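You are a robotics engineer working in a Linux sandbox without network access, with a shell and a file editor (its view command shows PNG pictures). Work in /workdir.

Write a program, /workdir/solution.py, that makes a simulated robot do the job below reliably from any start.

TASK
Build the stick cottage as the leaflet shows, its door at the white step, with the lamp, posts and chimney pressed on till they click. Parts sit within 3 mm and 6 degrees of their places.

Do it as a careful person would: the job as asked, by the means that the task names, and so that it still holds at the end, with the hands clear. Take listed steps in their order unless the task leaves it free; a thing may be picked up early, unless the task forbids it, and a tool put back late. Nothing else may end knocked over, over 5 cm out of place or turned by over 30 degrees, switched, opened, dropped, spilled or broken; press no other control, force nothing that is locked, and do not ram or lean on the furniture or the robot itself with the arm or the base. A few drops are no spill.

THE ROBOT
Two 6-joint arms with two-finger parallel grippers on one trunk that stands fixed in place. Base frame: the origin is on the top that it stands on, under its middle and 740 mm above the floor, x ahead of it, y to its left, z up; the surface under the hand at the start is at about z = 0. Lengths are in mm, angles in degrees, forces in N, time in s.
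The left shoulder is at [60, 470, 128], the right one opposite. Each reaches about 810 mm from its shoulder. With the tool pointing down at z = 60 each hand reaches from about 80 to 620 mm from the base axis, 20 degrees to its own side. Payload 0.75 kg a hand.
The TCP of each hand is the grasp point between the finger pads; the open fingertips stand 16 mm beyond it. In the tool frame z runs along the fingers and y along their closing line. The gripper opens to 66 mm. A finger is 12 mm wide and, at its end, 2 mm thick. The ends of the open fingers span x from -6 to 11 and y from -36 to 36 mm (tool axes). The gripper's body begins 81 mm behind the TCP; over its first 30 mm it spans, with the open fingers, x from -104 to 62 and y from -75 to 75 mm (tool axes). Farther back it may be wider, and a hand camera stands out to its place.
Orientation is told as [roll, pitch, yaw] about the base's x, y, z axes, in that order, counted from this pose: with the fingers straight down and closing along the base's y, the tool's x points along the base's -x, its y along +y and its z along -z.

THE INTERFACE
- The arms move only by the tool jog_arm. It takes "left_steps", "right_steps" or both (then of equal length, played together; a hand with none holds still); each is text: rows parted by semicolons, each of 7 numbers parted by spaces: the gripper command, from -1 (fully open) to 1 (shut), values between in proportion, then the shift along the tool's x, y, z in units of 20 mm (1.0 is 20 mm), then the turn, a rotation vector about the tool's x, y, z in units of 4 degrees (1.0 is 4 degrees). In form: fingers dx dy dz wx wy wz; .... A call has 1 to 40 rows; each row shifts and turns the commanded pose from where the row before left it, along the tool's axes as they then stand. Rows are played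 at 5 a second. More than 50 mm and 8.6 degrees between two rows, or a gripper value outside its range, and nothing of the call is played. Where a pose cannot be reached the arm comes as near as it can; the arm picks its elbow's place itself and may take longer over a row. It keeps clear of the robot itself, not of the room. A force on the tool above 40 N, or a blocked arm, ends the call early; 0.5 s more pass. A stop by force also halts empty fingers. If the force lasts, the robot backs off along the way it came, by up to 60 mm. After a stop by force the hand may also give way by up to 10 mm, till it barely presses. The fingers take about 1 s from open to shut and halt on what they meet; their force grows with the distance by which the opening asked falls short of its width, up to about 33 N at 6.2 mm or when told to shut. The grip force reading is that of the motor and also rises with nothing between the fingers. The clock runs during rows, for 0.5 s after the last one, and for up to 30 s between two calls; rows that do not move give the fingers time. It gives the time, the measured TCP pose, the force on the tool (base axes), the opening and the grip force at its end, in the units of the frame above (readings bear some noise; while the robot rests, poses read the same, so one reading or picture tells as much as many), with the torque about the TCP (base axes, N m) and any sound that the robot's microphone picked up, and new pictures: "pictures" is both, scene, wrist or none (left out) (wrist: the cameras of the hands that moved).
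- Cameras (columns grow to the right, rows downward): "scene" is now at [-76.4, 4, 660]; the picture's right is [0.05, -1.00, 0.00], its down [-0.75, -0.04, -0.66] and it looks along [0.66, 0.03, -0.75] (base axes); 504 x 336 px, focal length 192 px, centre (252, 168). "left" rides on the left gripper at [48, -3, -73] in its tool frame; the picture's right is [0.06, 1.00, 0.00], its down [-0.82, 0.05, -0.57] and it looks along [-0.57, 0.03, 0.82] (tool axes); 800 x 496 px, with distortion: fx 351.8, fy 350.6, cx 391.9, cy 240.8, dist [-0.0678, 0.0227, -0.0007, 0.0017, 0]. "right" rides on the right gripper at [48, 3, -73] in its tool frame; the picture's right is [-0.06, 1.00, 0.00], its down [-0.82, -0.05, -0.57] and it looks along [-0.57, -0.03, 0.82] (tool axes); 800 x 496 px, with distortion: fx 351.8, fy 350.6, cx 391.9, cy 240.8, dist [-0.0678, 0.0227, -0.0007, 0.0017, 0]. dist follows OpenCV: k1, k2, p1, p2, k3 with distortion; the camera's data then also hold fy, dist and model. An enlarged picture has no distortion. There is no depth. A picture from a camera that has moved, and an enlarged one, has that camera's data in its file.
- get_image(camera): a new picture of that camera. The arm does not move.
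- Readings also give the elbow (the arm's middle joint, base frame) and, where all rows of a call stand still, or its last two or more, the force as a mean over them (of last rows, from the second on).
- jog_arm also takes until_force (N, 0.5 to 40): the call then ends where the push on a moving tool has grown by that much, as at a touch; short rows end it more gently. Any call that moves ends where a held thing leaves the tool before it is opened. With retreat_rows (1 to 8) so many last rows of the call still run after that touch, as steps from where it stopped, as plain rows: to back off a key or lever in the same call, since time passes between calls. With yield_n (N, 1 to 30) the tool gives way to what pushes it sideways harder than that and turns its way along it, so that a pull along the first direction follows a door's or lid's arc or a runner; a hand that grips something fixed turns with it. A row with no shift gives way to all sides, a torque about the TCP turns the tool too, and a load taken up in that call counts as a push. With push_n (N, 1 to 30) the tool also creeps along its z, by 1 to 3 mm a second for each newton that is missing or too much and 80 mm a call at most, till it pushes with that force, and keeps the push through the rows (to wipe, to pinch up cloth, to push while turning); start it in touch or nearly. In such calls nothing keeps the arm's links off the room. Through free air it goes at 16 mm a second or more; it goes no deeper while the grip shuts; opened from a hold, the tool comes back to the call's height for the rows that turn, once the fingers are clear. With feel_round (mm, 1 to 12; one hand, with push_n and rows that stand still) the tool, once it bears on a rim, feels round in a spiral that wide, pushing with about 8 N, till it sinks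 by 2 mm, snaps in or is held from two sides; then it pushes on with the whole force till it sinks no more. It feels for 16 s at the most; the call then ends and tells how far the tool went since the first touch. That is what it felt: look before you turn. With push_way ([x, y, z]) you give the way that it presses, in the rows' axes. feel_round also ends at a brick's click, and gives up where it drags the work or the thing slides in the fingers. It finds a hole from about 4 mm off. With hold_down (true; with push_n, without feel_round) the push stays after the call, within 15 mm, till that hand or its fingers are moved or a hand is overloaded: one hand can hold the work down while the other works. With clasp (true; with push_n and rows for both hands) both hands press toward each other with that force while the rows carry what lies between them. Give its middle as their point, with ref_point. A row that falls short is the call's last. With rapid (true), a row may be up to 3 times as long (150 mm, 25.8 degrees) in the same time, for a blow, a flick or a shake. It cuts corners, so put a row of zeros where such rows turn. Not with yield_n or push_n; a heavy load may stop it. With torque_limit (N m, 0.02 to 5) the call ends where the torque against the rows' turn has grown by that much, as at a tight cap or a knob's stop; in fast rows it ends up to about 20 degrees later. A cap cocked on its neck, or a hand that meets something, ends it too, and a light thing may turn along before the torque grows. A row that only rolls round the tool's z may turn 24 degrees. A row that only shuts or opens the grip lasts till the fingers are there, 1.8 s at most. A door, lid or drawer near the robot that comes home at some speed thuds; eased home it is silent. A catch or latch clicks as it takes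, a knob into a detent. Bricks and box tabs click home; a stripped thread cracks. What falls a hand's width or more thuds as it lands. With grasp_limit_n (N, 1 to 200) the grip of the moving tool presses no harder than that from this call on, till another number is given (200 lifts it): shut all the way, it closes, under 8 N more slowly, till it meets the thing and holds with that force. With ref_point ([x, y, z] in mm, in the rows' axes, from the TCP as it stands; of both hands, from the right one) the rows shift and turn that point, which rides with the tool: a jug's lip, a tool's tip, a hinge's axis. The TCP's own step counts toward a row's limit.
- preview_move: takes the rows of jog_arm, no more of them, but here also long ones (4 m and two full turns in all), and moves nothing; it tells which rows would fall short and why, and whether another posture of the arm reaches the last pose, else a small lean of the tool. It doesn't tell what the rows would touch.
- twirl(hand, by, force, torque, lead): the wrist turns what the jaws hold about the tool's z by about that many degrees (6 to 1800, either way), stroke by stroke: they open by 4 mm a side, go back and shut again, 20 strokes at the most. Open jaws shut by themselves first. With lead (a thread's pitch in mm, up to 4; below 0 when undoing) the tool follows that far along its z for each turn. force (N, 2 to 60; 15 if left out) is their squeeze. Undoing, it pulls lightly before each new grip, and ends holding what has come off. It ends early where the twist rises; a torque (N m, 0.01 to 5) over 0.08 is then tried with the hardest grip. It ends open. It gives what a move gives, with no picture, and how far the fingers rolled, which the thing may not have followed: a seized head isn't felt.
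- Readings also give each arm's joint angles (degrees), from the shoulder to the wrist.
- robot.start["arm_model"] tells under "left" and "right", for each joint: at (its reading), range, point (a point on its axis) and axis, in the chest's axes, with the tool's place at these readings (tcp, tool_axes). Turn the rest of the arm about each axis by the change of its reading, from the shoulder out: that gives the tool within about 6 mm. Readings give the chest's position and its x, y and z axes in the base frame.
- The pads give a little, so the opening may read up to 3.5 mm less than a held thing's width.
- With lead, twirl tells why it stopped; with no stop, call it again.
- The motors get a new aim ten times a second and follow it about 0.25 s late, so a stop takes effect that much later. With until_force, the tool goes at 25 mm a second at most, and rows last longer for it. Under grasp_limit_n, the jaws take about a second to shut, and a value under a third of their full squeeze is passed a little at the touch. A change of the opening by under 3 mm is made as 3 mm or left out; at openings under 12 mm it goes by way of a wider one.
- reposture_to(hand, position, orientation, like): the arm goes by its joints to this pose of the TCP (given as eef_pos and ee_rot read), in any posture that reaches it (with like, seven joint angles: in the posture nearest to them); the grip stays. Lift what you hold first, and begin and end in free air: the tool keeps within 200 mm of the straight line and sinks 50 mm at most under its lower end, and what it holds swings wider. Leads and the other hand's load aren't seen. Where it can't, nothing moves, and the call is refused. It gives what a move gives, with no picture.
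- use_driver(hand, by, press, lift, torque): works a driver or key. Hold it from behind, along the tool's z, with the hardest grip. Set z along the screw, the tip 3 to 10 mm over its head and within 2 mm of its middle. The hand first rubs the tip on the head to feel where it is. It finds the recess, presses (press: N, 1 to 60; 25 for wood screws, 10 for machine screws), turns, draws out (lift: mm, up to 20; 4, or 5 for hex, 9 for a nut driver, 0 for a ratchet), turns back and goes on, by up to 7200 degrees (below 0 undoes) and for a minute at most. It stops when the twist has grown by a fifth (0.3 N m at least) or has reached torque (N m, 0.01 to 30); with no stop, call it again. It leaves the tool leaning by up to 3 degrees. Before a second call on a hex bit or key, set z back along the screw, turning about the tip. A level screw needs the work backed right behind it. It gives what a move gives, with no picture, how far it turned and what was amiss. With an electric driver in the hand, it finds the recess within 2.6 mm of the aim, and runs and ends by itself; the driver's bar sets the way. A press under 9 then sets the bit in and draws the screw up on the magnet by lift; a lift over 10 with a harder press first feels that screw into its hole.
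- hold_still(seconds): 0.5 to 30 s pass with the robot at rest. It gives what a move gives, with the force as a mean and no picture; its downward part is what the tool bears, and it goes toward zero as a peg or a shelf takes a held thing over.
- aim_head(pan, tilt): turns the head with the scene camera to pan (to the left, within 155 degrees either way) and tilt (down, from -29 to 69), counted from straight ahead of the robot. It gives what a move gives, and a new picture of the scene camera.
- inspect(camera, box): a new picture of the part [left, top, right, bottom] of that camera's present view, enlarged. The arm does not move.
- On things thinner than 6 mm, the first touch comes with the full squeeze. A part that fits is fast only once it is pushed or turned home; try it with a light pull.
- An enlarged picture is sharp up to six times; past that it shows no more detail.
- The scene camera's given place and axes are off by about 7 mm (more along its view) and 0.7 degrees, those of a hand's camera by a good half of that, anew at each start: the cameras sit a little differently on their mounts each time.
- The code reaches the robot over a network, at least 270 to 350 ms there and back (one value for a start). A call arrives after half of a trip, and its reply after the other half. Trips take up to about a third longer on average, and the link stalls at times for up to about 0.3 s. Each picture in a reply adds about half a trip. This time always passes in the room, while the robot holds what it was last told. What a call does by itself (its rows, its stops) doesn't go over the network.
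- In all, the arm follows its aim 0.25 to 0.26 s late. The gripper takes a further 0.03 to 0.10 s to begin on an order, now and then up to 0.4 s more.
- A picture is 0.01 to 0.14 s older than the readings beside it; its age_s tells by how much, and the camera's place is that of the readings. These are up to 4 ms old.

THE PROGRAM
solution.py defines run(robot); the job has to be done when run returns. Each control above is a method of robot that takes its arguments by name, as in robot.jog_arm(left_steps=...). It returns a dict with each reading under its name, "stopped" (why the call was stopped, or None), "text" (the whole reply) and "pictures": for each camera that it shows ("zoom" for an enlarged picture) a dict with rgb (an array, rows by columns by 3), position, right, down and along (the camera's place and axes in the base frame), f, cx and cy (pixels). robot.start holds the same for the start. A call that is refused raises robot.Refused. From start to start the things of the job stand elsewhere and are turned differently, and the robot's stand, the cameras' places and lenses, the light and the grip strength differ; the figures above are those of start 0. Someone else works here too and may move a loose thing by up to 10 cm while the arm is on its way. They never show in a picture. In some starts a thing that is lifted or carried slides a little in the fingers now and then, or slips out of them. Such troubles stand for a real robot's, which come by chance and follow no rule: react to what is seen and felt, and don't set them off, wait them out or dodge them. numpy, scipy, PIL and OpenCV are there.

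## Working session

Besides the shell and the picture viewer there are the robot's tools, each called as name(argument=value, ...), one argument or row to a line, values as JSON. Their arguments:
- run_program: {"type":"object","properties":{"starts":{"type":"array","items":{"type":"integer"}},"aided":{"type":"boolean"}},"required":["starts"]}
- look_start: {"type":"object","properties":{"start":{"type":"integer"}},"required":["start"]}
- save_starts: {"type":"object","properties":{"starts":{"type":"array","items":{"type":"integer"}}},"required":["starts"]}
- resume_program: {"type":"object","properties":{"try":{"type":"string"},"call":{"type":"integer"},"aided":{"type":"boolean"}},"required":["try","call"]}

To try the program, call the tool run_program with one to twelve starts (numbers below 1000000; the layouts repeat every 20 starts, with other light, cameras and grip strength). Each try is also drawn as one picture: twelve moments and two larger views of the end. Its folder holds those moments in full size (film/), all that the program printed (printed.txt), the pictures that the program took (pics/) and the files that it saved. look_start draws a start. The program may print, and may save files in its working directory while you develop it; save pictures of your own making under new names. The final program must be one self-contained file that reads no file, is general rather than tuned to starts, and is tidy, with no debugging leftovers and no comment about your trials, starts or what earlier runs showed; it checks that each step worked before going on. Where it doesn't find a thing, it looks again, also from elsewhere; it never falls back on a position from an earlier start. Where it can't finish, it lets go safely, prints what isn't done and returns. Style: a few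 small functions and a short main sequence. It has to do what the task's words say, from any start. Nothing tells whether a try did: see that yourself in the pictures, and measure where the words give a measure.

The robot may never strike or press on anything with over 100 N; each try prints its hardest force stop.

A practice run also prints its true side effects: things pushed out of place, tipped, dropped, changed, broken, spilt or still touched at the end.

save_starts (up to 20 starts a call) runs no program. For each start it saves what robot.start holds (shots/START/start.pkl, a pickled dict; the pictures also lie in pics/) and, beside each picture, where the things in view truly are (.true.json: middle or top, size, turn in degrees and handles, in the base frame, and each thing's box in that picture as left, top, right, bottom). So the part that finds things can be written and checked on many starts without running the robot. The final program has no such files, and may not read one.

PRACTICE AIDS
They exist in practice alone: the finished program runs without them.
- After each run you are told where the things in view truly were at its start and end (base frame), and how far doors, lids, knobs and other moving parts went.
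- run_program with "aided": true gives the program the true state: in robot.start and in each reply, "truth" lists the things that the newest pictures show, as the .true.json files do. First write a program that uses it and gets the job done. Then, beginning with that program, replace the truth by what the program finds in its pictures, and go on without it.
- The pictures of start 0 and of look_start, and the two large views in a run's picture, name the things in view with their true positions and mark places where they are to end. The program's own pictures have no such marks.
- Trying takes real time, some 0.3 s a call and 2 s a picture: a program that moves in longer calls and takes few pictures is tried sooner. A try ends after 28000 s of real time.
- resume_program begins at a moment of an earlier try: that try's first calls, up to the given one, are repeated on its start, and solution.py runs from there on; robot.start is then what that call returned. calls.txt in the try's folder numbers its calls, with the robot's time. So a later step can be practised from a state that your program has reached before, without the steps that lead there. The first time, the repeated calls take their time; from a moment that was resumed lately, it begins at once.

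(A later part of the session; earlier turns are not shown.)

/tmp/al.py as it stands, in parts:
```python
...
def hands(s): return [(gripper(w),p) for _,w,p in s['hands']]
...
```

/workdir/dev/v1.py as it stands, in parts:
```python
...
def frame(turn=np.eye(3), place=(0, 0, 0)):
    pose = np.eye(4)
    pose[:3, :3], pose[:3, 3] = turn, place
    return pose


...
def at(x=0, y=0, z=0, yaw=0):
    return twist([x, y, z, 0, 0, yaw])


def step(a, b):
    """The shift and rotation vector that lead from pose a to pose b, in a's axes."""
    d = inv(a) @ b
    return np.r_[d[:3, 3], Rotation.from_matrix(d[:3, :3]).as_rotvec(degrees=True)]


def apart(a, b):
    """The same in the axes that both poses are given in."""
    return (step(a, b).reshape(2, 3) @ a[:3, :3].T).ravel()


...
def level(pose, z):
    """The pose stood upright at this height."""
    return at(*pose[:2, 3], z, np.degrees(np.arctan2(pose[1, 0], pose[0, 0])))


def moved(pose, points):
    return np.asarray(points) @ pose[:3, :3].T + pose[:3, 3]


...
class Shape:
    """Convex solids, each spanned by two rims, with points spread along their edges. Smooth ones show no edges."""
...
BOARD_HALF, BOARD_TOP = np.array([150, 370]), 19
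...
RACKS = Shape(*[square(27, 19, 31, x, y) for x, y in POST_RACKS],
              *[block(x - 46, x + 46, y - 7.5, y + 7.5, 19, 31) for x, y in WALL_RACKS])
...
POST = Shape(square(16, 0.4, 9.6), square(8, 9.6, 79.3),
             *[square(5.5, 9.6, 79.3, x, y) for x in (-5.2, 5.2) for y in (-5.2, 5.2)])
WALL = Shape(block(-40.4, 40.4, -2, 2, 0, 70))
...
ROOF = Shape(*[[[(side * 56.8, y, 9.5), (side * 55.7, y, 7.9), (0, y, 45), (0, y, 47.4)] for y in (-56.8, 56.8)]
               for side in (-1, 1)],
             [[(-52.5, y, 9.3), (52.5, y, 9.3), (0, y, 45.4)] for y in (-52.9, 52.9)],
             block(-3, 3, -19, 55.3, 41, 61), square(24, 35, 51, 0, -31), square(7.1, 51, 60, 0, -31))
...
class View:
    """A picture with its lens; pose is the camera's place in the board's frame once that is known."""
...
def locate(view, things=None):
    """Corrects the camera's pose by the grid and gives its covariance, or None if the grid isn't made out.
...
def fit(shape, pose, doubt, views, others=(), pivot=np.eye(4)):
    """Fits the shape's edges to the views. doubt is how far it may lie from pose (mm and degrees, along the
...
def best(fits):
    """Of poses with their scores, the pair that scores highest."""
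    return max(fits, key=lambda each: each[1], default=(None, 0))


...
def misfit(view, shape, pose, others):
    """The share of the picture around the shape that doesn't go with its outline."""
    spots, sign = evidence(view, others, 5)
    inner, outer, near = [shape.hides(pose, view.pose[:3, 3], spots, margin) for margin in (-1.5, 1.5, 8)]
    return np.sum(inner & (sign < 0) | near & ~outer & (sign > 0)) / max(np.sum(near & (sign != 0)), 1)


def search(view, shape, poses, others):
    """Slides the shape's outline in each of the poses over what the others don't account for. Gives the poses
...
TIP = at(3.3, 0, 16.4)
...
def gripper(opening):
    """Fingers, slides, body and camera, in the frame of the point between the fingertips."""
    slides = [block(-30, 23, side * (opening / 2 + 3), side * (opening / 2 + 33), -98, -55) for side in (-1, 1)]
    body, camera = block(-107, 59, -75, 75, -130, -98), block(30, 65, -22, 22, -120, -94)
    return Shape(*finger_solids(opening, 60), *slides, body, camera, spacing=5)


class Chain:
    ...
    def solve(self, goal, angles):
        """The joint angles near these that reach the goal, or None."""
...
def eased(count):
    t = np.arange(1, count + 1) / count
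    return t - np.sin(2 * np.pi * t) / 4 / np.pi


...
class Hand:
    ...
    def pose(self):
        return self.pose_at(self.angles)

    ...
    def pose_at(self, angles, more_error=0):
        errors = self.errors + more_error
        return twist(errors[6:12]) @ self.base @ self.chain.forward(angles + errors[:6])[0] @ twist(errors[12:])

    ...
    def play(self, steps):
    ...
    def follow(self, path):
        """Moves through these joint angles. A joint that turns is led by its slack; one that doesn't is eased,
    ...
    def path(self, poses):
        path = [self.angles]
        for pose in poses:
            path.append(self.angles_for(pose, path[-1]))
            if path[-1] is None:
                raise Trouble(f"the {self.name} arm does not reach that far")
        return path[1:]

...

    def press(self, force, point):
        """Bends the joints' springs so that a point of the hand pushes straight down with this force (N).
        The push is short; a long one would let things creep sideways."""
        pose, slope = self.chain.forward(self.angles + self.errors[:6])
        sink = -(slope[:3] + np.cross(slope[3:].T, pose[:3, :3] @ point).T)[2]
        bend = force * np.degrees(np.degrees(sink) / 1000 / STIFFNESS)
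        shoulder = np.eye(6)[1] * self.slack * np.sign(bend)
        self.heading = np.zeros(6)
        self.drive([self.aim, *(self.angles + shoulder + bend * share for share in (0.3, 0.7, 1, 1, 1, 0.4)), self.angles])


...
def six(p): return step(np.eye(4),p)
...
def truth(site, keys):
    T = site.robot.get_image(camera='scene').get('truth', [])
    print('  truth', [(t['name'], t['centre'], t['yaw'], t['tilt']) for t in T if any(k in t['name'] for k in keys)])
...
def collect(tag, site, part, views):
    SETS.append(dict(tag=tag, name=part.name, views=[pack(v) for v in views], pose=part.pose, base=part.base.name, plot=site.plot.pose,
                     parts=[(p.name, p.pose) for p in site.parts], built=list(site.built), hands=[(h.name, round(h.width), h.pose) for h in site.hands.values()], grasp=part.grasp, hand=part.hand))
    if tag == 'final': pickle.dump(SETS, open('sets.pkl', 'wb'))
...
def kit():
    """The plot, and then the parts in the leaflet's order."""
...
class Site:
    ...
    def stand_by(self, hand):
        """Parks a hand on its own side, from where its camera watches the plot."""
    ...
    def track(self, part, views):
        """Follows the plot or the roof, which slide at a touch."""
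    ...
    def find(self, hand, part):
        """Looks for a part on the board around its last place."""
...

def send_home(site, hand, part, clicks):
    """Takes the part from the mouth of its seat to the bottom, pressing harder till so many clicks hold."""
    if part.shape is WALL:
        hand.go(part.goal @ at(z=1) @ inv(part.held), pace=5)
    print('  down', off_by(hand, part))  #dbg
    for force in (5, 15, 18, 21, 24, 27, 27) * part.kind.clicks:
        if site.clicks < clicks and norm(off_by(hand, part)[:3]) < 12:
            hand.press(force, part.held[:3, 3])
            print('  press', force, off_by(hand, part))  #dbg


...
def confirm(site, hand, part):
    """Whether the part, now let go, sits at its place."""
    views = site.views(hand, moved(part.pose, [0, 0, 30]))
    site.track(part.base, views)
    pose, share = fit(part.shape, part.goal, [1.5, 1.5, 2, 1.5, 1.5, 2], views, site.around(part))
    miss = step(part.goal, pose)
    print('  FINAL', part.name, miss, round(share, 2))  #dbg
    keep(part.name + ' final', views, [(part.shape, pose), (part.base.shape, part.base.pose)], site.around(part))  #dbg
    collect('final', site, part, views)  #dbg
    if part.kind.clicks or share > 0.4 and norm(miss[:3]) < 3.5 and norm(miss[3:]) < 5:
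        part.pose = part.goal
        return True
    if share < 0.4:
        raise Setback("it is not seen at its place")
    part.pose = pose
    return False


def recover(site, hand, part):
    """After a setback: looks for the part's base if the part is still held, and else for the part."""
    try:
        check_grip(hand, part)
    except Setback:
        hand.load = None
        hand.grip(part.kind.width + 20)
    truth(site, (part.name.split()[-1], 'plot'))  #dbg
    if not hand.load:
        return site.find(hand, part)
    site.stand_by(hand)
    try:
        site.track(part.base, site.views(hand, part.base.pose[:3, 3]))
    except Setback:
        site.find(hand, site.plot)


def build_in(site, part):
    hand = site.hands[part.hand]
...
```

resume_program(
  try="062_start84673",
  call=387,
  aided=true,
)

```text
start 84673: the program ran to its end; ended at 817 s after 4 calls; force stops 0; side effects: ct chimney is still touched; picture: runs/068_start84673/film.png
truly, at the start (base frame, mm): cottage plot middle [364.0, 80.0, 29.0], turned -90.0 degrees; plain wall middle [426.0, 385.0, 54.0], turned 0.0 degrees; window wall middle [309.0, 325.0, 54.0], turned 0.0 degrees; window wall middle [426.0, -235.0, 54.0], turned 0.0 degrees; door wall middle [309.0, -235.0, 54.0], turned 0.0 degrees; cottage roof middle [409.0, -115.0, 50.0], turned -90.0 degrees; battery puck lamp middle [274.0, -70.0, 32.0], turned -90.0 degrees; grooved post middle [319.0, 205.0, 59.0], turned -90.0 degrees; grooved post middle [409.0, 205.0, 59.0], turned -90.0 degrees; grooved post middle [319.0, 260.0, 59.0], turned -90.0 degrees; grooved post middle [409.0, 260.0, 59.0], turned -90.0 degrees; chimney stack middle [274.0, -155.0, 34.0], turned -90.0 degrees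; blue craft board middle [364.0, 80.0, 16.0], turned -90.0 degrees; stick cottage leaflet middle [646.0, 179.0, 133.0], turned -89.0 degrees
truly, at the end (base frame, mm): cottage plot middle [365.0, 82.0, 29.0], turned -90.0 degrees; window wall middle [365.0, 126.0, 68.0], turned 0.0 degrees; window wall middle [365.0, 36.0, 68.0], turned 0.0 degrees; door wall middle [319.0, 81.0, 68.0], turned 90.0 degrees; cottage roof middle [363.0, 80.0, 125.0], turned -90.0 degrees; battery puck lamp middle [365.0, 82.0, 46.0], turned -90.0 degrees; grooved post middle [319.0, 37.0, 63.0], turned -90.0 degrees; grooved post middle [409.0, 36.0, 63.0], turned -90.0 degrees; grooved post middle [320.0, 127.0, 63.0], turned -90.0 degrees; grooved post middle [410.0, 126.0, 63.0], turned -91.0 degrees; chimney stack middle [363.0, 49.0, 160.0], turned -90.0 degrees; blue craft board middle [364.0, 80.0, 16.0], turned -90.0 degrees; stick cottage leaflet middle [646.0, 179.0, 133.0], turned -89.0 degrees
dict_keys(['stopped', 'text', 'time', 'left_eef_pos', 'left_ee_rot', 'left_contact_force', 'left_torque', 'left_gripper_width', 'left_grasp_force', 'left_joint angles', 'left_elbow', 'right_eef_pos', 'right_ee_rot', 'right_contact_force', 'right_torque', 'right_gripper_width', 'right_grasp_force', 'right_joint angles', 'right_elbow', 'chest position', 'chest axes', 'head pan, tilt', 'pictures', 'arm_model'])
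     0 0 plot[365,82,29]0 roof[364,81,125]0 post[320,37,63]0 post[409,37,63]0 post[320,127,63]0 post[410,127,63]0 tack[363,49,162]1
      !! 813.4 None ['heard: snap'] w 17.3
    (15, array([-0.2 ,  0.1 , -1.3 , -0.  , -0.09,  0.25])) 1 0 plot[365,82,29]0 roof[363,80,125]0 post[319,37,63]0 post[409,36,63]0 post[320,127,63]0 post[410,126,63]0 tack[363,49,160]1
```

```bash
cd /workdir; ls runs/062_start84673/pics/*.png | sed 's/.*\///' | tail -16 | tr '\n' ' '
```

```text
413_right.png 414_zoom.png 415_zoom.png 420_right.png 421_zoom.png 422_zoom.png 424_right.png 425_zoom.png 426_zoom.png 433_right.png 434_zoom.png 435_zoom.png 445_right.png 446_zoom.png 447_zoom.png 450_right.png 
```

```bash
cd /workdir; python3 - <<'E'
def sub(p,a,b):
    s=open(p).read(); assert s.count(a)==1,(p,a); open(p,'w').write(s.replace(a,b))
sub('dev/p4_hand.py','''    def press(self, force, point):
''','''    def nudge(self, held, goal):
        """Brings a held thing right over a goal that is very near, with the wrist alone, which has the least friction."""
        def miss(turn=0):
            return apart(goal, self.pose_at(self.angles + turn) @ held)[[0, 1, 5]]

        wrist = np.eye(6)[3:]
        for _ in range(4):
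            print('    nudge', miss())  #dbg
            if norm(miss()) < 0.4:
                return
            turn = -np.linalg.solve(np.transpose([miss(unit) - miss() for unit in wrist]), miss()) @ wrist
            self.follow([self.angles + turn * t for t in eased(3)])

    def press(self, force, point):
''')
sub('dev/p6_job.py','''def send_home(site, hand, part, clicks):
''','''def centre_roof(site, hand, part):
    """Draws the roof by its chimney to the middle of its play. At the end of it, a hard press would lever posts out."""
    roof = part.base
    views = site.views(hand, roof.pose[:3, 3])
    site.track(site.plot, views)
    site.track(roof, views)  #dbg
    print('  ROOF OFF', step(roof.goal, roof.pose)[[0, 1, 5]], 'chimney', apart(roof.goal @ part.place, hand.pose @ part.held))  #dbg
    hand.nudge(part.held, roof.goal @ part.place)
    roof.pose = roof.goal
    views = site.views(hand, roof.pose[:3, 3]); site.track(site.plot, views); site.track(roof, views)  #dbg
    print('  ROOF NOW', step(roof.goal, roof.pose)[[0, 1, 5]], 'chimney', apart(roof.goal @ part.place, hand.pose @ part.held), 'plot', six(site.plot.pose)[[0, 1, 5]])  #dbg
    roof.pose = roof.goal  #dbg


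def send_home(site, hand, part, clicks):
''')
sub('dev/p6_job.py','''            hand.press(force, part.held[:3, 3])
''','''            if force > 5 and part.base is not site.plot:
                centre_roof(site, hand, part)
            hand.press(force, part.held[:3, 3])
''')
sub('dev/p6_job.py','''    collect('final', site, part, views)  #dbg
''','''    collect('final', site, part, views)  #dbg
    if part.name == 'chimney':  #dbg
        v = site.views(hand, part.base.pose[:3, 3]); site.track(site.plot, v); site.track(part.base, v)  #dbg
        print('  ROOF END', step(part.base.goal, part.base.pose)[[0, 1, 5]], 'plot', six(site.plot.pose)[[0, 1, 5]], 'leans', hand.pose[:2, 2])  #dbg
''')
sub('dev/p6_job.py','''    """After a setback: looks for the part's base if the part is still held, and else for the part."""
''','''    """After a setback: looks where the other loose parts stand by now. Then looks for the part's base if the part
    is still held, and else for the part."""
''')
sub('dev/p6_job.py','''    truth(site, (part.name.split()[-1], 'plot'))  #dbg
    if not hand.load:
''','''    site.stand_by(hand)
    for other in site.todo:
        if other is not part and other.shape not in (POST, WALL):
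            with suppress(Trouble):
                site.find(site.hands[other.hand], other)
    site.stand_by(hand.other)
    if not hand.load:
''')
E
./mk; cat > /tmp/v/t5009.py <<'E'
import sys,json; sys.path.insert(0,'/workdir/dev')
from v1 import *
import v1
from PIL import Image
def load(k):
    import glob
    f=glob.glob(f'/workdir/runs/062_start5009/pics/{k}_*.png')[0]; j=json.load(open(f[:-3]+'json')); j['rgb']=np.array(Image.open(f).convert('RGB'))
    return j
print({k:v for k,v in load('308').items() if k!='rgb'})
E
./py /tmp/v/t5009.py
```

```text
{'position': [187.1, -227.9, 139.3], 'right': [0.049, 0.9982, 0.0358], 'down': [0.551, -0.0569, 0.8326], 'along': [0.8331, -0.0211, -0.5527], 'f': 351.8, 'cx': 391.9, 'cy': 240.8, 'fy': 350.6, 'dist': [-0.0678, 0.0227, -0.0007, 0.0017, 0], 'model': 'radial', 'age_s': 0.022}
```

```bash
cd /workdir; cat >> /tmp/v/t5009.py <<'E'
board=at(314,80,0)
parts=kit(); plot=parts[0]; by={p.name:p for p in parts}
plot.pose=at(-5,0,19)
for p in parts[1:9]:
    plot.shape=Shape(*plot.shape.solids,*[moved(p.place,s) for s in p.shape.solids])
left=[plot,by['door wall'],by['roof'],by['chimney']]
def things(but=None): return [(RACKS,at())]+[(p.shape,p.pose) for p in left if p is not but]
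eye=inv(TIP)@frame(Rotation.from_matrix(np.array([[-0.06,1,0],[-0.82,-0.05,-0.57],[-0.57,-0.03,0.82]]).T).as_matrix(),[48,3,-73])
nominal=by['roof'].pose; true=at(-8,-237,19,2)
V={}
by['roof'].pose=true
for k in ('304','308','313','314'):
    v=View(load(k)); v.pose=inv(board)@v.read; print(k,locate(v,things()) is not None, six(v.pose)[:3]); V[k]=v
def check(tag):
    for k in ('304','308'):
        v=V[k]; w=by['door wall']; others=things(w)+[(gripper(24),v.pose@inv(eye))]
        pose,share=fit(w.shape,w.pose,[3,3,.3,.5,.5,3],[v],others)
        print(tag,k,step(w.pose,pose),round(share,2),round(misfit(v,w.shape,pose,others),3))
by['roof'].pose=nominal; check('roof at old place')
for name in ('roof','chimney'):
    part=by[name]; home=level(part.pose,BOARD_TOP); turns=[home@at(yaw=y) for y in range(0,part.kind.turns.step,15)]
    z=View(load('313'),V['313'].pose); others=things(part)+[(gripper(66),V['314'].pose@inv(eye))]
    fits=[fit(part.shape,p,[3,3,.01,.01,.01,5],[z,V['314']],others) for p in (home,*search(z,part.shape,turns,others))]
    print(name,[(six(p)[[0,1,5]],round(float(s),2),round(float(misfit(z,part.shape,p,others)),2)) for p,s in fits])
    pose,share=best(e for e in fits if misfit(z,part.shape,e[0],others)<0.1); part.pose=level(pose,BOARD_TOP)
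check('roof found')
E
./py /tmp/v/t5009.py
```

```text
{'position': [187.1, -227.9, 139.3], 'right': [0.049, 0.9982, 0.0358], 'down': [0.551, -0.0569, 0.8326], 'along': [0.8331, -0.0211, -0.5527], 'f': 351.8, 'cx': 391.9, 'cy': 240.8, 'fy': 350.6, 'dist': [-0.0678, 0.0227, -0.0007, 0.0017, 0], 'model': 'radial', 'age_s': 0.022}
304 True [-123.51 -316.85  180.79]
308 True [-125.83 -314.82  139.07]
313 True [-387.5   -68.96  666.91]
314 True [  -0.42 -352.32  217.92]
roof at old place 304 [-0.56 -0.2   0.05 -0.18 -0.02  0.02] 1.0 0.026
roof at old place 308 [-0.39  0.07  0.02  0.04  0.26  0.03] 1.0 0.1
roof [(array([  49.62, -200.1 ,   -3.83]), 0.19, 0.44), (array([  -7.65, -237.43,    1.96]), 0.82, 0.0), (array([ -11.56, -241.46,   92.06]), 0.2, 0.03), (array([  -7.65, -237.46, -178.03]), 0.63, 0.0), (array([ -15.82, -241.73,  -88.52]), 0.22, 0.03)]
chimney [(array([ -90.01, -234.99,   -0.54]), 0.82, 0.0), (array([ -90.01, -234.99,   -0.54]), 0.82, 0.0), (array([ -90.01, -234.99,   -0.06]), 0.82, 0.0), (array([ -89.94, -235.02,    7.03]), 0.52, 0.0)]
roof found 304 [-0.56 -0.2   0.05 -0.18 -0.02  0.02] 1.0 0.0
roof found 308 [-0.39  0.07  0.02  0.04  0.26  0.03] 1.0 0.0
```

run_program(
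  starts=[6013,6004,6010,6001],
)

```text
start 6013: the program ran to its end; ended at 915 s after 422 calls; force stops 0; side effects: none; picture: runs/069_start6013/film.png
truly, at the start (base frame, mm): cottage plot middle [364.0, 80.0, 29.0], turned -90.0 degrees; plain wall middle [426.0, 385.0, 54.0], turned 0.0 degrees; window wall middle [309.0, 325.0, 54.0], turned 0.0 degrees; window wall middle [426.0, -235.0, 54.0], turned 0.0 degrees; door wall middle [309.0, -235.0, 54.0], turned 0.0 degrees; cottage roof middle [409.0, -115.0, 50.0], turned -90.0 degrees; battery puck lamp middle [274.0, -70.0, 32.0], turned -90.0 degrees; grooved post middle [319.0, 205.0, 59.0], turned -90.0 degrees; grooved post middle [409.0, 205.0, 59.0], turned -90.0 degrees; grooved post middle [319.0, 260.0, 59.0], turned -90.0 degrees; grooved post middle [409.0, 260.0, 59.0], turned -90.0 degrees; chimney stack middle [274.0, -155.0, 34.0], turned -90.0 degrees; blue craft board middle [364.0, 80.0, 16.0], turned -90.0 degrees; stick cottage leaflet middle [646.0, 179.0, 133.0], turned -89.0 degrees
truly, at the end (base frame, mm): cottage plot middle [360.0, 85.0, 29.0], turned -91.0 degrees; plain wall middle [404.0, 84.0, 68.0], turned 90.0 degrees; window wall middle [360.0, 130.0, 68.0], turned 0.0 degrees; window wall middle [359.0, 40.0, 68.0], turned -1.0 degrees; door wall middle [315.0, 86.0, 68.0], turned 90.0 degrees; cottage roof middle [360.0, 84.0, 125.0], turned -91.0 degrees; battery puck lamp middle [360.0, 85.0, 46.0], turned -90.0 degrees; grooved post middle [314.0, 40.0, 63.0], turned -89.0 degrees; grooved post middle [404.0, 39.0, 63.0], turned -90.0 degrees; grooved post middle [315.0, 130.0, 63.0], turned -90.0 degrees; grooved post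 middle [405.0, 129.0, 63.0], turned -91.0 degrees; chimney stack middle [359.0, 53.0, 160.0], turned -90.0 degrees; blue craft board middle [364.0, 80.0, 16.0], turned -90.0 degrees; stick cottage leaflet middle [646.0, 179.0, 133.0], turned -89.0 degrees
1 -0.03 -0.2 ]
  down [ 0.16 -0.91  3.75 -0.21 -0.03 -0.2 ]
     plot plot [-3.79  4.48 -0.52] 1 0.78
  FINAL roof [-0.1  -1.07  0.23  0.11 -0.07 -0.17] 0.82
===== chimney lean 25 t 815.4
  seen [-0.13  0.13 -0.18 -0.09 -0.02 -0.27] 0.91 0.0
  seen [ 0.07  0.   -0.05  0.14  0.15 -0.1 ] 0.95 0.0
  at grasp [-0.48  1.05  0.13 -0.33 -0.01 -0.75]
  held [-0.73 -0.16 -0.01  0.19  0.19  0.44] w 17.4
     plot roof [-3.88  3.46 -0.75] 1 0.76
     held change [-0.35  0.12  0.62  0.12 -0.86 -0.34] 0.82 5
   by sight   [ 0.62  1.35 -9.59 -0.57 -0.34  0.36]
   by reading [-1.58 -1.84 -0.65  0.14 -0.1   0.09]
   by reading [ 0.28  0.23  1.45  0.24 -0.19  0.02]
     plot roof [-3.86  3.5  -0.72] 1 0.74
     held change [-0.26 -0.02  0.11 -0.04  0.06  0.05] 0.79 5
   by sight   [ 0.3   0.59  1.3   0.3  -0.16  0.01]
  in [-0.55 -0.26  7.98 -0.02 -0.03  0.35]
  STIRRED [-1.17 -0.61  4.38 -0.1   0.14  0.06]
     plot roof [-4.64  3.4  -0.73] 1 0.7
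     held change [-0.03 -0.03 -0.2  -0.06  0.36 -0.1 ] 0.81 1
  in by sight [-0.32 -0.55  4.16 -0.46  0.08 -0.03]
  down [-0.32 -0.55  4.16 -0.46  0.08 -0.03]
  press 5 [ 0.16 -0.65  2.07 -0.46  0.08 -0.22]
     plot plot [-3.85  4.36 -0.62] 1 0.79
     plot roof [-4.52  3.36 -0.65] 1 0.72
  ROOF OFF [-0.66 -1.01 -0.03] chimney [-0.74 -1.56  2.09 -0.45  0.09 -0.32]
    nudge [-0.74 -1.56 -0.32]
    nudge [-0.22 -0.72 -0.04]
    nudge [0.28 1.47 0.26]
    nudge [-0.44  0.42 -0.12]
     plot plot [-3.89  4.36 -0.62] 1 0.78
     plot roof [-4.03  5.27 -0.28] 1 0.72
  ROOF NOW [-0.16  0.9   0.34] chimney [-0.37  0.35  1.53  0.13 -0.21 -0.13] plot [-3.89  4.36 -0.62]
  press 15 [-0.46 -0.3   1.45 -0.17 -0.19 -0.04]
     plot plot [-3.95  4.22 -0.65] 1 0.77
     plot roof [-3.99  4.26 -0.62] 1 0.71
  ROOF OFF [-0.04  0.04  0.03] chimney [-0.36 -0.24  1.46 -0.18 -0.2  -0.01]
    nudge [-0.36 -0.24 -0.01]
    nudge [ 0.34 -0.19 -0.11]
    nudge [ 0.27  0.46 -0.15]
    nudge [-0.62 -0.35  0.15]
     plot plot [-3.96  4.23 -0.64] 1 0.78
     plot roof [-4.15  4.37 -0.49] 1 0.71
  ROOF NOW [-0.19  0.14  0.14] chimney [-0.56 -0.32  1.85 -0.17 -0.2  -0.03] plot [-3.96  4.23 -0.64]
      !! 898.6 None ['heard: snap'] w 17.4
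  press 18 [-0.34 -0.55  0.66 -0.46 -0.01 -0.15]
     plot roof [-4.33  4.03 -0.57] 1 0.74
  FINAL chimney [ 0.07  0.06  0.42 -0.   -0.59  0.05] 0.84
     plot plot [-3.96  4.19 -0.65] 1 0.79
     plot roof [-4.4   3.82 -0.61] 1 0.67
  ROOF END [-0.43 -0.38  0.04] plot [-3.96  4.19 -0.65] leans [0.01 0.42]
CLICKS 6 t 913.8

start 6004: the program ran to its end; ended at 942 s after 419 calls; force stops 0; side effects: none; picture: runs/069_start6004/film.png
truly, at the start (base frame, mm): cottage plot middle [364.0, 80.0, 29.0], turned -90.0 degrees; plain wall middle [426.0, 385.0, 54.0], turned 0.0 degrees; window wall middle [309.0, 325.0, 54.0], turned 0.0 degrees; window wall middle [426.0, -235.0, 54.0], turned 0.0 degrees; door wall middle [309.0, -235.0, 54.0], turned 0.0 degrees; cottage roof middle [409.0, -115.0, 50.0], turned -90.0 degrees; battery puck lamp middle [274.0, -70.0, 32.0], turned -90.0 degrees; grooved post middle [319.0, 205.0, 59.0], turned -90.0 degrees; grooved post middle [409.0, 205.0, 59.0], turned -90.0 degrees; grooved post middle [319.0, 260.0, 59.0], turned -90.0 degrees; grooved post middle [409.0, 260.0, 59.0], turned -90.0 degrees; chimney stack middle [274.0, -155.0, 34.0], turned -90.0 degrees; blue craft board middle [364.0, 80.0, 16.0], turned -90.0 degrees; stick cottage leaflet middle [638.0, -18.0, 133.0], turned -88.0 degrees
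truly, at the end (base frame, mm): cottage plot middle [366.0, 81.0, 29.0], turned -89.0 degrees; plain wall middle [411.0, 82.0, 68.0], turned 90.0 degrees; window wall middle [365.0, 126.0, 68.0], turned 0.0 degrees; window wall middle [367.0, 36.0, 68.0], turned 1.0 degrees; door wall middle [321.0, 80.0, 68.0], turned 91.0 degrees; cottage roof middle [366.0, 80.0, 125.0], turned -90.0 degrees; battery puck lamp middle [366.0, 81.0, 46.0], turned -41.0 degrees; grooved post middle [321.0, 35.0, 63.0], turned -90.0 degrees; grooved post middle [411.0, 36.0, 63.0], turned -89.0 degrees; grooved post middle [320.0, 125.0, 63.0], turned -90.0 degrees; grooved post middle [410.0, 126.0, 63.0], turned -90.0 degrees; chimney stack middle [366.0, 49.0, 160.0], turned -90.0 degrees; blue craft board middle [364.0, 80.0, 16.0], turned -90.0 degrees; stick cottage leaflet middle [638.0, -18.0, 133.0], turned -88.0 degrees
    plot plot [1.93 0.62 0.59] 1 0.77
     held change [-0.14  0.09 -0.24  0.02  0.02  0.03] 0.78 5
   by sight   [-0.04 -0.21  1.44 -0.26  0.08  0.6 ]
  in [-1.41 -0.13  1.1   0.24 -0.03 -0.22]
     plot plot [1.85 0.51 0.51] 1 0.8
     held change [ 0.18 -0.18  0.15 -0.01 -0.03 -0.11] 0.79 1
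  in by sight [-1.07 -0.21  1.29  0.23 -0.09 -0.26]
  down [-1.07 -0.21  1.29  0.23 -0.09 -0.26]
     plot plot [1.84 0.54 0.51] 1 0.83
  FINAL roof [-1.   -0.66 -0.09  0.07 -0.02 -0.18] 0.83
===== chimney lean 30 t 845.8
  seen [ 0.78 -0.22 -0.27 -0.05  0.07  1.55] 0.95 0.0
  seen [-0.03  0.11 -0.07 -0.18 -0.02 -0.24] 0.92 0.0
  at grasp [-0.38 -1.07 -0.53 -0.45  0.06 -0.42]
  held [-0.04 -0.2   0.02 -0.14 -0.37 -1.44] w 17.5
     plot roof [ 0.84 -0.07  0.39] 1 0.82
     held change [-0.11 -0.1   0.06  0.11  0.08  1.31] 0.81 5
   by sight   [-0.91 -2.22 -6.49  0.64 -0.29 -1.68]
   by reading [ 0.51  1.86 -0.05  0.14 -0.34  0.6 ]
   by reading [ 0.85 -0.24 -0.97 -0.07 -0.43  0.54]
     plot roof [ 0.86 -0.06  0.41] 1 0.79
     held change [-0.12 -0.15  0.16  0.07  0.21  0.4 ] 0.83 5
   by sight   [ 1.08 -0.04 -1.1  -0.12 -0.63  0.15]
   by reading [-0.04  0.58 -0.7  -0.12 -0.63  0.25]
     plot roof [ 0.89 -0.21  0.42] 1 0.79
     held change [-0.    0.25  0.14  0.49  0.07 -0.25] 0.86 5
   by sight   [ 0.09  0.04 -0.91 -0.61 -0.71  0.49]
  in [-0.74  1.1   7.93  0.98  0.5  -0.25]
  STIRRED [ 0.2   0.06  2.87 -0.15 -0.27  0.15]
     plot roof [ 1.1  -0.23  0.56] 1 0.77
     held change [ 0.19 -0.25 -0.1  -0.64 -0.18 -0.69] 0.79 1
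  in by sight [ 0.16 -0.26  2.7  -0.79 -0.45 -0.69]
  down [ 0.16 -0.26  2.7  -0.79 -0.45 -0.69]
  press 5 [ 0.65  0.58  1.13 -0.59 -0.54 -0.85]
     plot plot [1.96 0.58 0.59] 1 0.79
     plot roof [1.53 0.25 0.61] 1 0.77
  ROOF OFF [-0.44 -0.32  0.02] chimney [-0.24 -0.19  1.18 -0.58 -0.55 -0.89]
    nudge [-0.24 -0.19 -0.89]
    nudge [-0.48 -1.41  0.18]
    nudge [0.12 1.08 0.11]
    nudge [0.45 0.79 0.07]
     plot plot [1.93 0.53 0.59] 1 0.8
     plot roof [ 2.01 -0.58  0.15] 1 0.76
  ROOF NOW [ 0.07 -1.11 -0.44] chimney [-0.36 -1.27  1.23 -0.9  -0.95  0.01] plot [1.93 0.53 0.59]
      !! 923.8 None ['heard: snap'] w 17.5
  press 15 [-0.44 -1.19 -0.17 -0.9  -0.94 -0.09]
     plot roof [ 1.47 -0.58  0.16] 1 0.81
  FINAL chimney [ 0.04 -0.06  0.04  0.22 -0.05  0.34] 0.88
     plot plot [1.82 0.44 0.51] 1 0.79
     plot roof [ 1.4  -0.67  0.15] 1 0.76
  ROOF END [-0.44 -1.11 -0.36] plot [1.82 0.44 0.51] leans [0.   0.49]
CLICKS 6 t 941.4

start 6010: the program ran to its end; ended at 833 s after 398 calls; force stops 0; side effects: none; picture: runs/069_start6010/film.png
truly, at the start (base frame, mm): cottage plot middle [314.0, -20.0, 29.0], turned -90.0 degrees; plain wall middle [376.0, 285.0, 54.0], turned 0.0 degrees; window wall middle [259.0, 225.0, 54.0], turned 0.0 degrees; window wall middle [376.0, -335.0, 54.0], turned 0.0 degrees; door wall middle [259.0, -335.0, 54.0], turned 0.0 degrees; cottage roof middle [359.0, -215.0, 50.0], turned -90.0 degrees; battery puck lamp middle [224.0, -170.0, 32.0], turned -90.0 degrees; grooved post middle [269.0, 105.0, 59.0], turned -90.0 degrees; grooved post middle [359.0, 105.0, 59.0], turned -90.0 degrees; grooved post middle [269.0, 160.0, 59.0], turned -90.0 degrees; grooved post middle [359.0, 160.0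, 59.0], turned -90.0 degrees; chimney stack middle [224.0, -255.0, 34.0], turned -90.0 degrees; blue craft board middle [314.0, -20.0, 16.0], turned -90.0 degrees; stick cottage leaflet middle [595.0, -9.0, 133.0], turned -92.0 degrees
truly, at the end (base frame, mm): cottage plot middle [313.0, -19.0, 29.0], turned -88.0 degrees; plain wall middle [358.0, -17.0, 68.0], turned -88.0 degrees; window wall middle [312.0, 26.0, 68.0], turned 2.0 degrees; window wall middle [314.0, -64.0, 68.0], turned 2.0 degrees; door wall middle [268.0, -19.0, 68.0], turned 92.0 degrees; cottage roof middle [313.0, -19.0, 125.0], turned -89.0 degrees; battery puck lamp middle [313.0, -19.0, 46.0], turned -88.0 degrees; grooved post middle [270.0, -65.0, 63.0], turned -89.0 degrees; grooved post middle [359.0, -62.0, 63.0], turned -89.0 degrees; grooved post middle [267.0, 25.0, 63.0], turned -88.0 degrees; grooved post middle [357.0, 27.0, 63.0], turned -89.0 degrees; chimney stack middle [314.0, -50.0, 160.0], turned -89.0 degrees; blue craft board middle [314.0, -20.0, 16.0], turned -90.0 degrees; stick cottage leaflet middle [595.0, -9.0, 133.0], turned -92.0 degrees
himney lean 0 t 729.0
  seen [ 0.25  0.11 -0.25  0.1  -0.35  0.2 ] 0.87 0.0
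  seen [-0.2   0.06 -0.23 -0.2   0.25 -0.19] 0.89 0.0
  at grasp [-0.15 -0.85  0.12  0.4  -0.08  0.1 ]
  held [ 0.02  0.02  0.77 -0.3   0.01 -0.03] w 16.8
     plot roof [-1.13  0.09  1.68] 1 0.75
     held change [ 0.04 -0.23  0.69  0.33 -0.12 -0.15] 0.89 5
   by sight   [ -0.44  -1.65 -10.66  -0.17   0.03   0.59]
   by reading [ 0.21  0.74  1.36  0.35 -0.22 -0.12]
     plot roof [-1.11  0.13  1.72] 1 0.74
     held change [-0.11 -0.03 -0.25 -0.24  0.27  0.12] 0.81 5
   by sight   [ 0.39  0.88  1.65  0.61 -0.49 -0.21]
   by reading [-0.44 -0.71 -0.08  0.21 -0.37 -0.21]
     plot roof [-1.11  0.14  1.72] 1 0.72
     held change [-0.03  0.09 -0.19 -0.02  0.05  0.06] 0.85 5
   by sight   [-0.41 -0.75  0.17  0.24 -0.41 -0.26]
  in [0.6  1.2  7.87 0.15 0.19 0.35]
  STIRRED [ 0.46  0.51  7.35  0.14 -0.32  0.16]
  STIRRED [-0.92 -0.34  5.35 -0.14  0.09  0.07]
     plot roof [-1.48 -0.04  1.43] 1 0.71
     held change [-0.03 -0.09  0.24  0.05  0.01  0.13] 0.86 1
  in by sight [-0.45 -0.23  5.64 -0.09  0.1   0.49]
  down [-0.45 -0.23  5.64 -0.09  0.1   0.49]
  press 5 [-1.14 -0.26  1.19 -0.57  0.52  0.5 ]
     plot plot [-0.73  1.31  1.65] 1 0.82
     plot roof [-1.99 -0.1   1.59] 1 0.69
  ROOF OFF [-1.3  -1.37 -0.06] chimney [-1.97 -1.64  1.23 -0.56  0.52  0.26]
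    nudge [-1.97 -1.64  0.26]
    nudge [ 0.76  0.49 -0.11]
    nudge [-0.02 -0.55 -0.02]
    nudge [-1.19 -1.2  -0.02]
     plot plot [-0.71  1.26  1.64] 1 0.84
     plot roof [-0.67  1.54  1.58] 1 0.7
  ROOF NOW [ 0.05  0.27 -0.06] chimney [ 0.09  0.63  1.5   0.12 -0.03  0.01] plot [-0.71  1.26  1.64]
  press 15 [ 0.43  1.08  1.19  0.22 -0.14  0.02]
     plot plot [-0.74  1.18  1.59] 1 0.83
     plot roof [-0.38  2.12  1.88] 1 0.72
  ROOF OFF [0.39 0.93 0.28] chimney [ 0.42  1.19  1.2   0.23 -0.13  0.07]
    nudge [0.42 1.19 0.07]
    nudge [ 0.53 -0.1   0.06]
    nudge [-0.21 -0.11  0.06]
     plot plot [-0.77  1.26  1.62] 1 0.83
     plot roof [-0.28  1.27  1.57] 1 0.7
  ROOF NOW [ 0.49 -0.   -0.05] chimney [-0.16 -0.18  1.59  0.02 -0.03  0.03] plot [-0.77  1.26  1.62]
      !! 816.3 None ['heard: snap'] w 16.8
  press 18 [-0.75 -0.42  0.22 -0.26  0.19  0.03]
     plot roof [-0.99  0.79  1.32] 1 0.75
  FINAL chimney [-0.12 -0.04  0.29 -0.15  0.04 -0.24] 0.86
     plot plot [-0.82  1.06  1.54] 1 0.78
     plot roof [-0.99  0.64  1.33] 1 0.76
  ROOF END [-0.19 -0.42 -0.21] plot [-0.82  1.06  1.54] leans [0. 0.]
CLICKS 6 t 832.3

start 6001: the program ran to its end; ended at 808 s after 385 calls; force stops 0; side effects: none; picture: runs/069_start6001/film.png
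truly, at the start (base frame, mm): cottage plot middle [315.0, 52.0, 29.0], turned -90.0 degrees; plain wall middle [376.0, 357.0, 54.0], turned 0.0 degrees; window wall middle [259.0, 296.0, 54.0], turned 0.0 degrees; window wall middle [378.0, -263.0, 54.0], turned 0.0 degrees; door wall middle [261.0, -264.0, 54.0], turned 0.0 degrees; cottage roof middle [361.0, -143.0, 50.0], turned -90.0 degrees; battery puck lamp middle [226.0, -99.0, 32.0], turned -90.0 degrees; grooved post middle [270.0, 176.0, 59.0], turned -90.0 degrees; grooved post middle [360.0, 177.0, 59.0], turned -90.0 degrees; grooved post middle [269.0, 231.0, 59.0], turned -90.0 degrees; grooved post middle [359.0, 232.0, 59.0], turned -90.0 degrees; chimney stack middle [226.0, -184.0, 34.0], turned -90.0 degrees; blue craft board middle [315.0, 52.0, 16.0], turned -90.0 degrees; stick cottage leaflet middle [587.0, -18.0, 133.0], turned -90.0 degrees
truly, at the end (base frame, mm): cottage plot middle [314.0, 53.0, 29.0], turned -90.0 degrees; plain wall middle [359.0, 54.0, 68.0], turned 90.0 degrees; window wall middle [314.0, 98.0, 68.0], turned 0.0 degrees; window wall middle [315.0, 8.0, 68.0], turned 0.0 degrees; door wall middle [269.0, 53.0, 68.0], turned 90.0 degrees; cottage roof middle [314.0, 53.0, 125.0], turned -90.0 degrees; battery puck lamp middle [314.0, 53.0, 46.0], turned -93.0 degrees; grooved post middle [269.0, 8.0, 63.0], turned -89.0 degrees; grooved post middle [359.0, 9.0, 63.0], turned -90.0 degrees; grooved post middle [269.0, 98.0, 63.0], turned -89.0 degrees; grooved post middle [359.0, 99.0, 63.0], turned -91.0 degrees; chimney stack middle [314.0, 22.0, 160.0], turned -89.0 degrees; blue craft board middle [315.0, 52.0, 16.0], turned -90.0 degrees; stick cottage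 leaflet middle [587.0, -18.0, 133.0], turned -90.0 degrees
15 -0.3   0.5 ]
  in [-0.77  0.42  2.17 -0.16  0.29 -0.24]
     plot plot [-0.68  1.58  0.02] 1 0.79
     held change [ 0.13 -0.17  0.24  0.01 -0.03 -0.01] 0.76 1
  in by sight [-0.66  0.3   2.45 -0.14  0.25 -0.18]
  down [-0.66  0.3   2.45 -0.14  0.25 -0.18]
     plot plot [-0.66  1.67  0.08] 1 0.81
  FINAL roof [-0.64  0.05  0.08  0.08 -0.11 -0.17] 0.82
===== chimney lean 15 t 712.9
  seen [-0.01  0.04 -0.18 -0.04  0.   -0.02] 0.84 0.0
      no grid right
  seen [ 0.03  0.35 -0.1  -0.14  0.01  0.06] 0.9 0.0
  at grasp [-0.31 -0.22 -0.26 -0.3   0.07 -0.23]
      no grid right
  held [ 0.18  0.11 -0.02  0.46 -0.24 -0.64] w 17.1
     plot roof [-1.22  1.67 -0.12] 1 0.78
     held change [-0.   -0.17  0.32  0.3   0.03 -0.17] 0.86 5
   by sight   [ 0.09  0.08 -7.87  0.1  -0.6  -0.34]
   by reading [ 0.06  0.07 -1.09  0.12  0.19  0.38]
     plot roof [-1.23  1.75 -0.09] 1 0.75
     held change [-0.   -0.11 -0.05 -0.22 -0.    0.28] 0.87 5
   by sight   [ 0.11  0.29 -0.97  0.36  0.18  0.14]
  in [-0.54 -0.14  4.86 -0.27 -0.19  0.23]
     plot roof [-1.32  1.65 -0.13] 1 0.72
     held change [ 0.04 -0.06  0.1   0.03 -0.04 -0.28] 0.85 1
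  in by sight [-0.35 -0.14  5.   -0.25 -0.24 -0.01]
  down [-0.35 -0.14  5.   -0.25 -0.24 -0.01]
  press 5 [-0.76 -0.62  1.4  -0.63 -0.02  0.05]
     plot plot [-0.73  1.65  0.02] 1 0.8
     plot roof [-1.5   1.53 -0.16] 1 0.65
  ROOF OFF [-0.77 -0.12 -0.19] chimney [-1.37 -0.45  1.45 -0.61 -0.04 -0.12]
    nudge [-1.37 -0.45 -0.12]
    nudge [0.36 0.12 0.07]
     plot plot [-0.67  1.62 -0.  ] 1 0.8
     plot roof [-0.67  1.73  0.5 ] 1 0.72
  ROOF NOW [0.   0.1  0.51] chimney [ 0.35 -0.    2.56 -0.27 -0.54  0.1 ] plot [-0.67  1.62 -0.  ]
  press 15 [ 0.94  0.5   1.66 -0.27 -0.54  0.1 ]
     plot plot [-0.73  1.67  0.04] 1 0.8
     plot roof [-0.35  1.89  0.74] 1 0.72
  ROOF OFF [0.38 0.22 0.7 ] chimney [ 0.96  0.46  1.64 -0.27 -0.54  0.06]
    nudge [0.96 0.46 0.06]
    nudge [0.08 0.06 0.1 ]
     plot plot [-0.74  1.66  0.04] 1 0.8
     plot roof [-0.6   1.76  0.54] 1 0.72
  ROOF NOW [0.14 0.1  0.5 ] chimney [ 0.06  0.11  2.66 -0.25 -0.34  0.11] plot [-0.74  1.66  0.04]
      !! 791.7 None ['heard: snap'] w 17.1
  press 18 [-0.49 -0.39  0.54 -0.26 -0.24  0.35]
     plot roof [-1.26  0.91  0.14] 1 0.8
  FINAL chimney [ 0.04  0.08  0.18  0.12 -0.19  0.04] 0.87
     plot plot [-0.79  1.58  0.03] 1 0.81
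     plot roof [-1.33  0.83  0.17] 1 0.78
  ROOF END [-0.54 -0.75  0.14] plot [-0.79  1.58  0.03] leans [0.01 0.26]
CLICKS 6 t 807.5
```

```bash
cd /workdir; cat > ch <<'E'
#!/bin/bash
for d in "$@"; do echo "## $d $(grep -a -c pop $d/printed.txt) pops"; grep -a "Setback\|Stopped\|All parts" $d/printed.txt; sed -n '/===== chimney/,$p' $d/printed.txt | grep -a "=====\|down\|press\|ROOF\|nudge\|!!\|FINAL\|CLICKS\|AGAIN" | tr -s ' ' | sed 's/\[ /[/g' | tr '\n' '|' | sed 's/| ROOF/\n ROOF/g'; echo; done
E
chmod +x ch; ./ch runs/069_*
```

```text
## runs/069_start6001 1 pops
===== chimney lean 15 t 712.9| down [-0.35 -0.14 5. -0.25 -0.24 -0.01]| press 5 [-0.76 -0.62 1.4 -0.63 -0.02 0.05]
 ROOF OFF [-0.77 -0.12 -0.19] chimney [-1.37 -0.45 1.45 -0.61 -0.04 -0.12]| nudge [-1.37 -0.45 -0.12]| nudge [0.36 0.12 0.07]
 ROOF NOW [0. 0.1 0.51] chimney [0.35 -0. 2.56 -0.27 -0.54 0.1 ] plot [-0.67 1.62 -0. ]| press 15 [0.94 0.5 1.66 -0.27 -0.54 0.1 ]
 ROOF OFF [0.38 0.22 0.7 ] chimney [0.96 0.46 1.64 -0.27 -0.54 0.06]| nudge [0.96 0.46 0.06]| nudge [0.08 0.06 0.1 ]
 ROOF NOW [0.14 0.1 0.5 ] chimney [0.06 0.11 2.66 -0.25 -0.34 0.11] plot [-0.74 1.66 0.04]| !! 791.7 None ['heard: snap'] w 17.1| press 18 [-0.49 -0.39 0.54 -0.26 -0.24 0.35]| FINAL chimney [0.04 0.08 0.18 0.12 -0.19 0.04] 0.87
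 ROOF END [-0.54 -0.75 0.14] plot [-0.79 1.58 0.03] leans [0.01 0.26]|CLICKS 6 t 807.5|
## runs/069_start6004 1 pops
Setback with the lamp: it is not where it was. Looking again.
===== chimney lean 30 t 845.8| down [0.16 -0.26 2.7 -0.79 -0.45 -0.69]| press 5 [0.65 0.58 1.13 -0.59 -0.54 -0.85]
 ROOF OFF [-0.44 -0.32 0.02] chimney [-0.24 -0.19 1.18 -0.58 -0.55 -0.89]| nudge [-0.24 -0.19 -0.89]| nudge [-0.48 -1.41 0.18]| nudge [0.12 1.08 0.11]| nudge [0.45 0.79 0.07]
 ROOF NOW [0.07 -1.11 -0.44] chimney [-0.36 -1.27 1.23 -0.9 -0.95 0.01] plot [1.93 0.53 0.59]| !! 923.8 None ['heard: snap'] w 17.5| press 15 [-0.44 -1.19 -0.17 -0.9 -0.94 -0.09]| FINAL chimney [0.04 -0.06 0.04 0.22 -0.05 0.34] 0.88
 ROOF END [-0.44 -1.11 -0.36] plot [1.82 0.44 0.51] leans [0. 0.49]|CLICKS 6 t 941.4|
## runs/069_start6010 0 pops
===== chimney lean 0 t 729.0| down [-0.45 -0.23 5.64 -0.09 0.1 0.49]| press 5 [-1.14 -0.26 1.19 -0.57 0.52 0.5 ]
 ROOF OFF [-1.3 -1.37 -0.06] chimney [-1.97 -1.64 1.23 -0.56 0.52 0.26]| nudge [-1.97 -1.64 0.26]| nudge [0.76 0.49 -0.11]| nudge [-0.02 -0.55 -0.02]| nudge [-1.19 -1.2 -0.02]
 ROOF NOW [0.05 0.27 -0.06] chimney [0.09 0.63 1.5 0.12 -0.03 0.01] plot [-0.71 1.26 1.64]| press 15 [0.43 1.08 1.19 0.22 -0.14 0.02]
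 ROOF OFF [0.39 0.93 0.28] chimney [0.42 1.19 1.2 0.23 -0.13 0.07]| nudge [0.42 1.19 0.07]| nudge [0.53 -0.1 0.06]| nudge [-0.21 -0.11 0.06]
 ROOF NOW [0.49 -0. -0.05] chimney [-0.16 -0.18 1.59 0.02 -0.03 0.03] plot [-0.77 1.26 1.62]| !! 816.3 None ['heard: snap'] w 16.8| press 18 [-0.75 -0.42 0.22 -0.26 0.19 0.03]| FINAL chimney [-0.12 -0.04 0.29 -0.15 0.04 -0.24] 0.86
 ROOF END [-0.19 -0.42 -0.21] plot [-0.82 1.06 1.54] leans [0. 0.]|CLICKS 6 t 832.3|
## runs/069_start6013 0 pops
Setback with the roof: it is not where it was. Looking again.
===== chimney lean 25 t 815.4| down [-0.32 -0.55 4.16 -0.46 0.08 -0.03]| press 5 [0.16 -0.65 2.07 -0.46 0.08 -0.22]
 ROOF OFF [-0.66 -1.01 -0.03] chimney [-0.74 -1.56 2.09 -0.45 0.09 -0.32]| nudge [-0.74 -1.56 -0.32]| nudge [-0.22 -0.72 -0.04]| nudge [0.28 1.47 0.26]| nudge [-0.44 0.42 -0.12]
 ROOF NOW [-0.16 0.9 0.34] chimney [-0.37 0.35 1.53 0.13 -0.21 -0.13] plot [-3.89 4.36 -0.62]| press 15 [-0.46 -0.3 1.45 -0.17 -0.19 -0.04]
 ROOF OFF [-0.04 0.04 0.03] chimney [-0.36 -0.24 1.46 -0.18 -0.2 -0.01]| nudge [-0.36 -0.24 -0.01]| nudge [0.34 -0.19 -0.11]| nudge [0.27 0.46 -0.15]| nudge [-0.62 -0.35 0.15]
 ROOF NOW [-0.19 0.14 0.14] chimney [-0.56 -0.32 1.85 -0.17 -0.2 -0.03] plot [-3.96 4.23 -0.64]| !! 898.6 None ['heard: snap'] w 17.4| press 18 [-0.34 -0.55 0.66 -0.46 -0.01 -0.15]| FINAL chimney [0.07 0.06 0.42 -0. -0.59 0.05] 0.84
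 ROOF END [-0.43 -0.38 0.04] plot [-3.96 4.19 -0.65] leans [0.01 0.42]|CLICKS 6 t 913.8|
```

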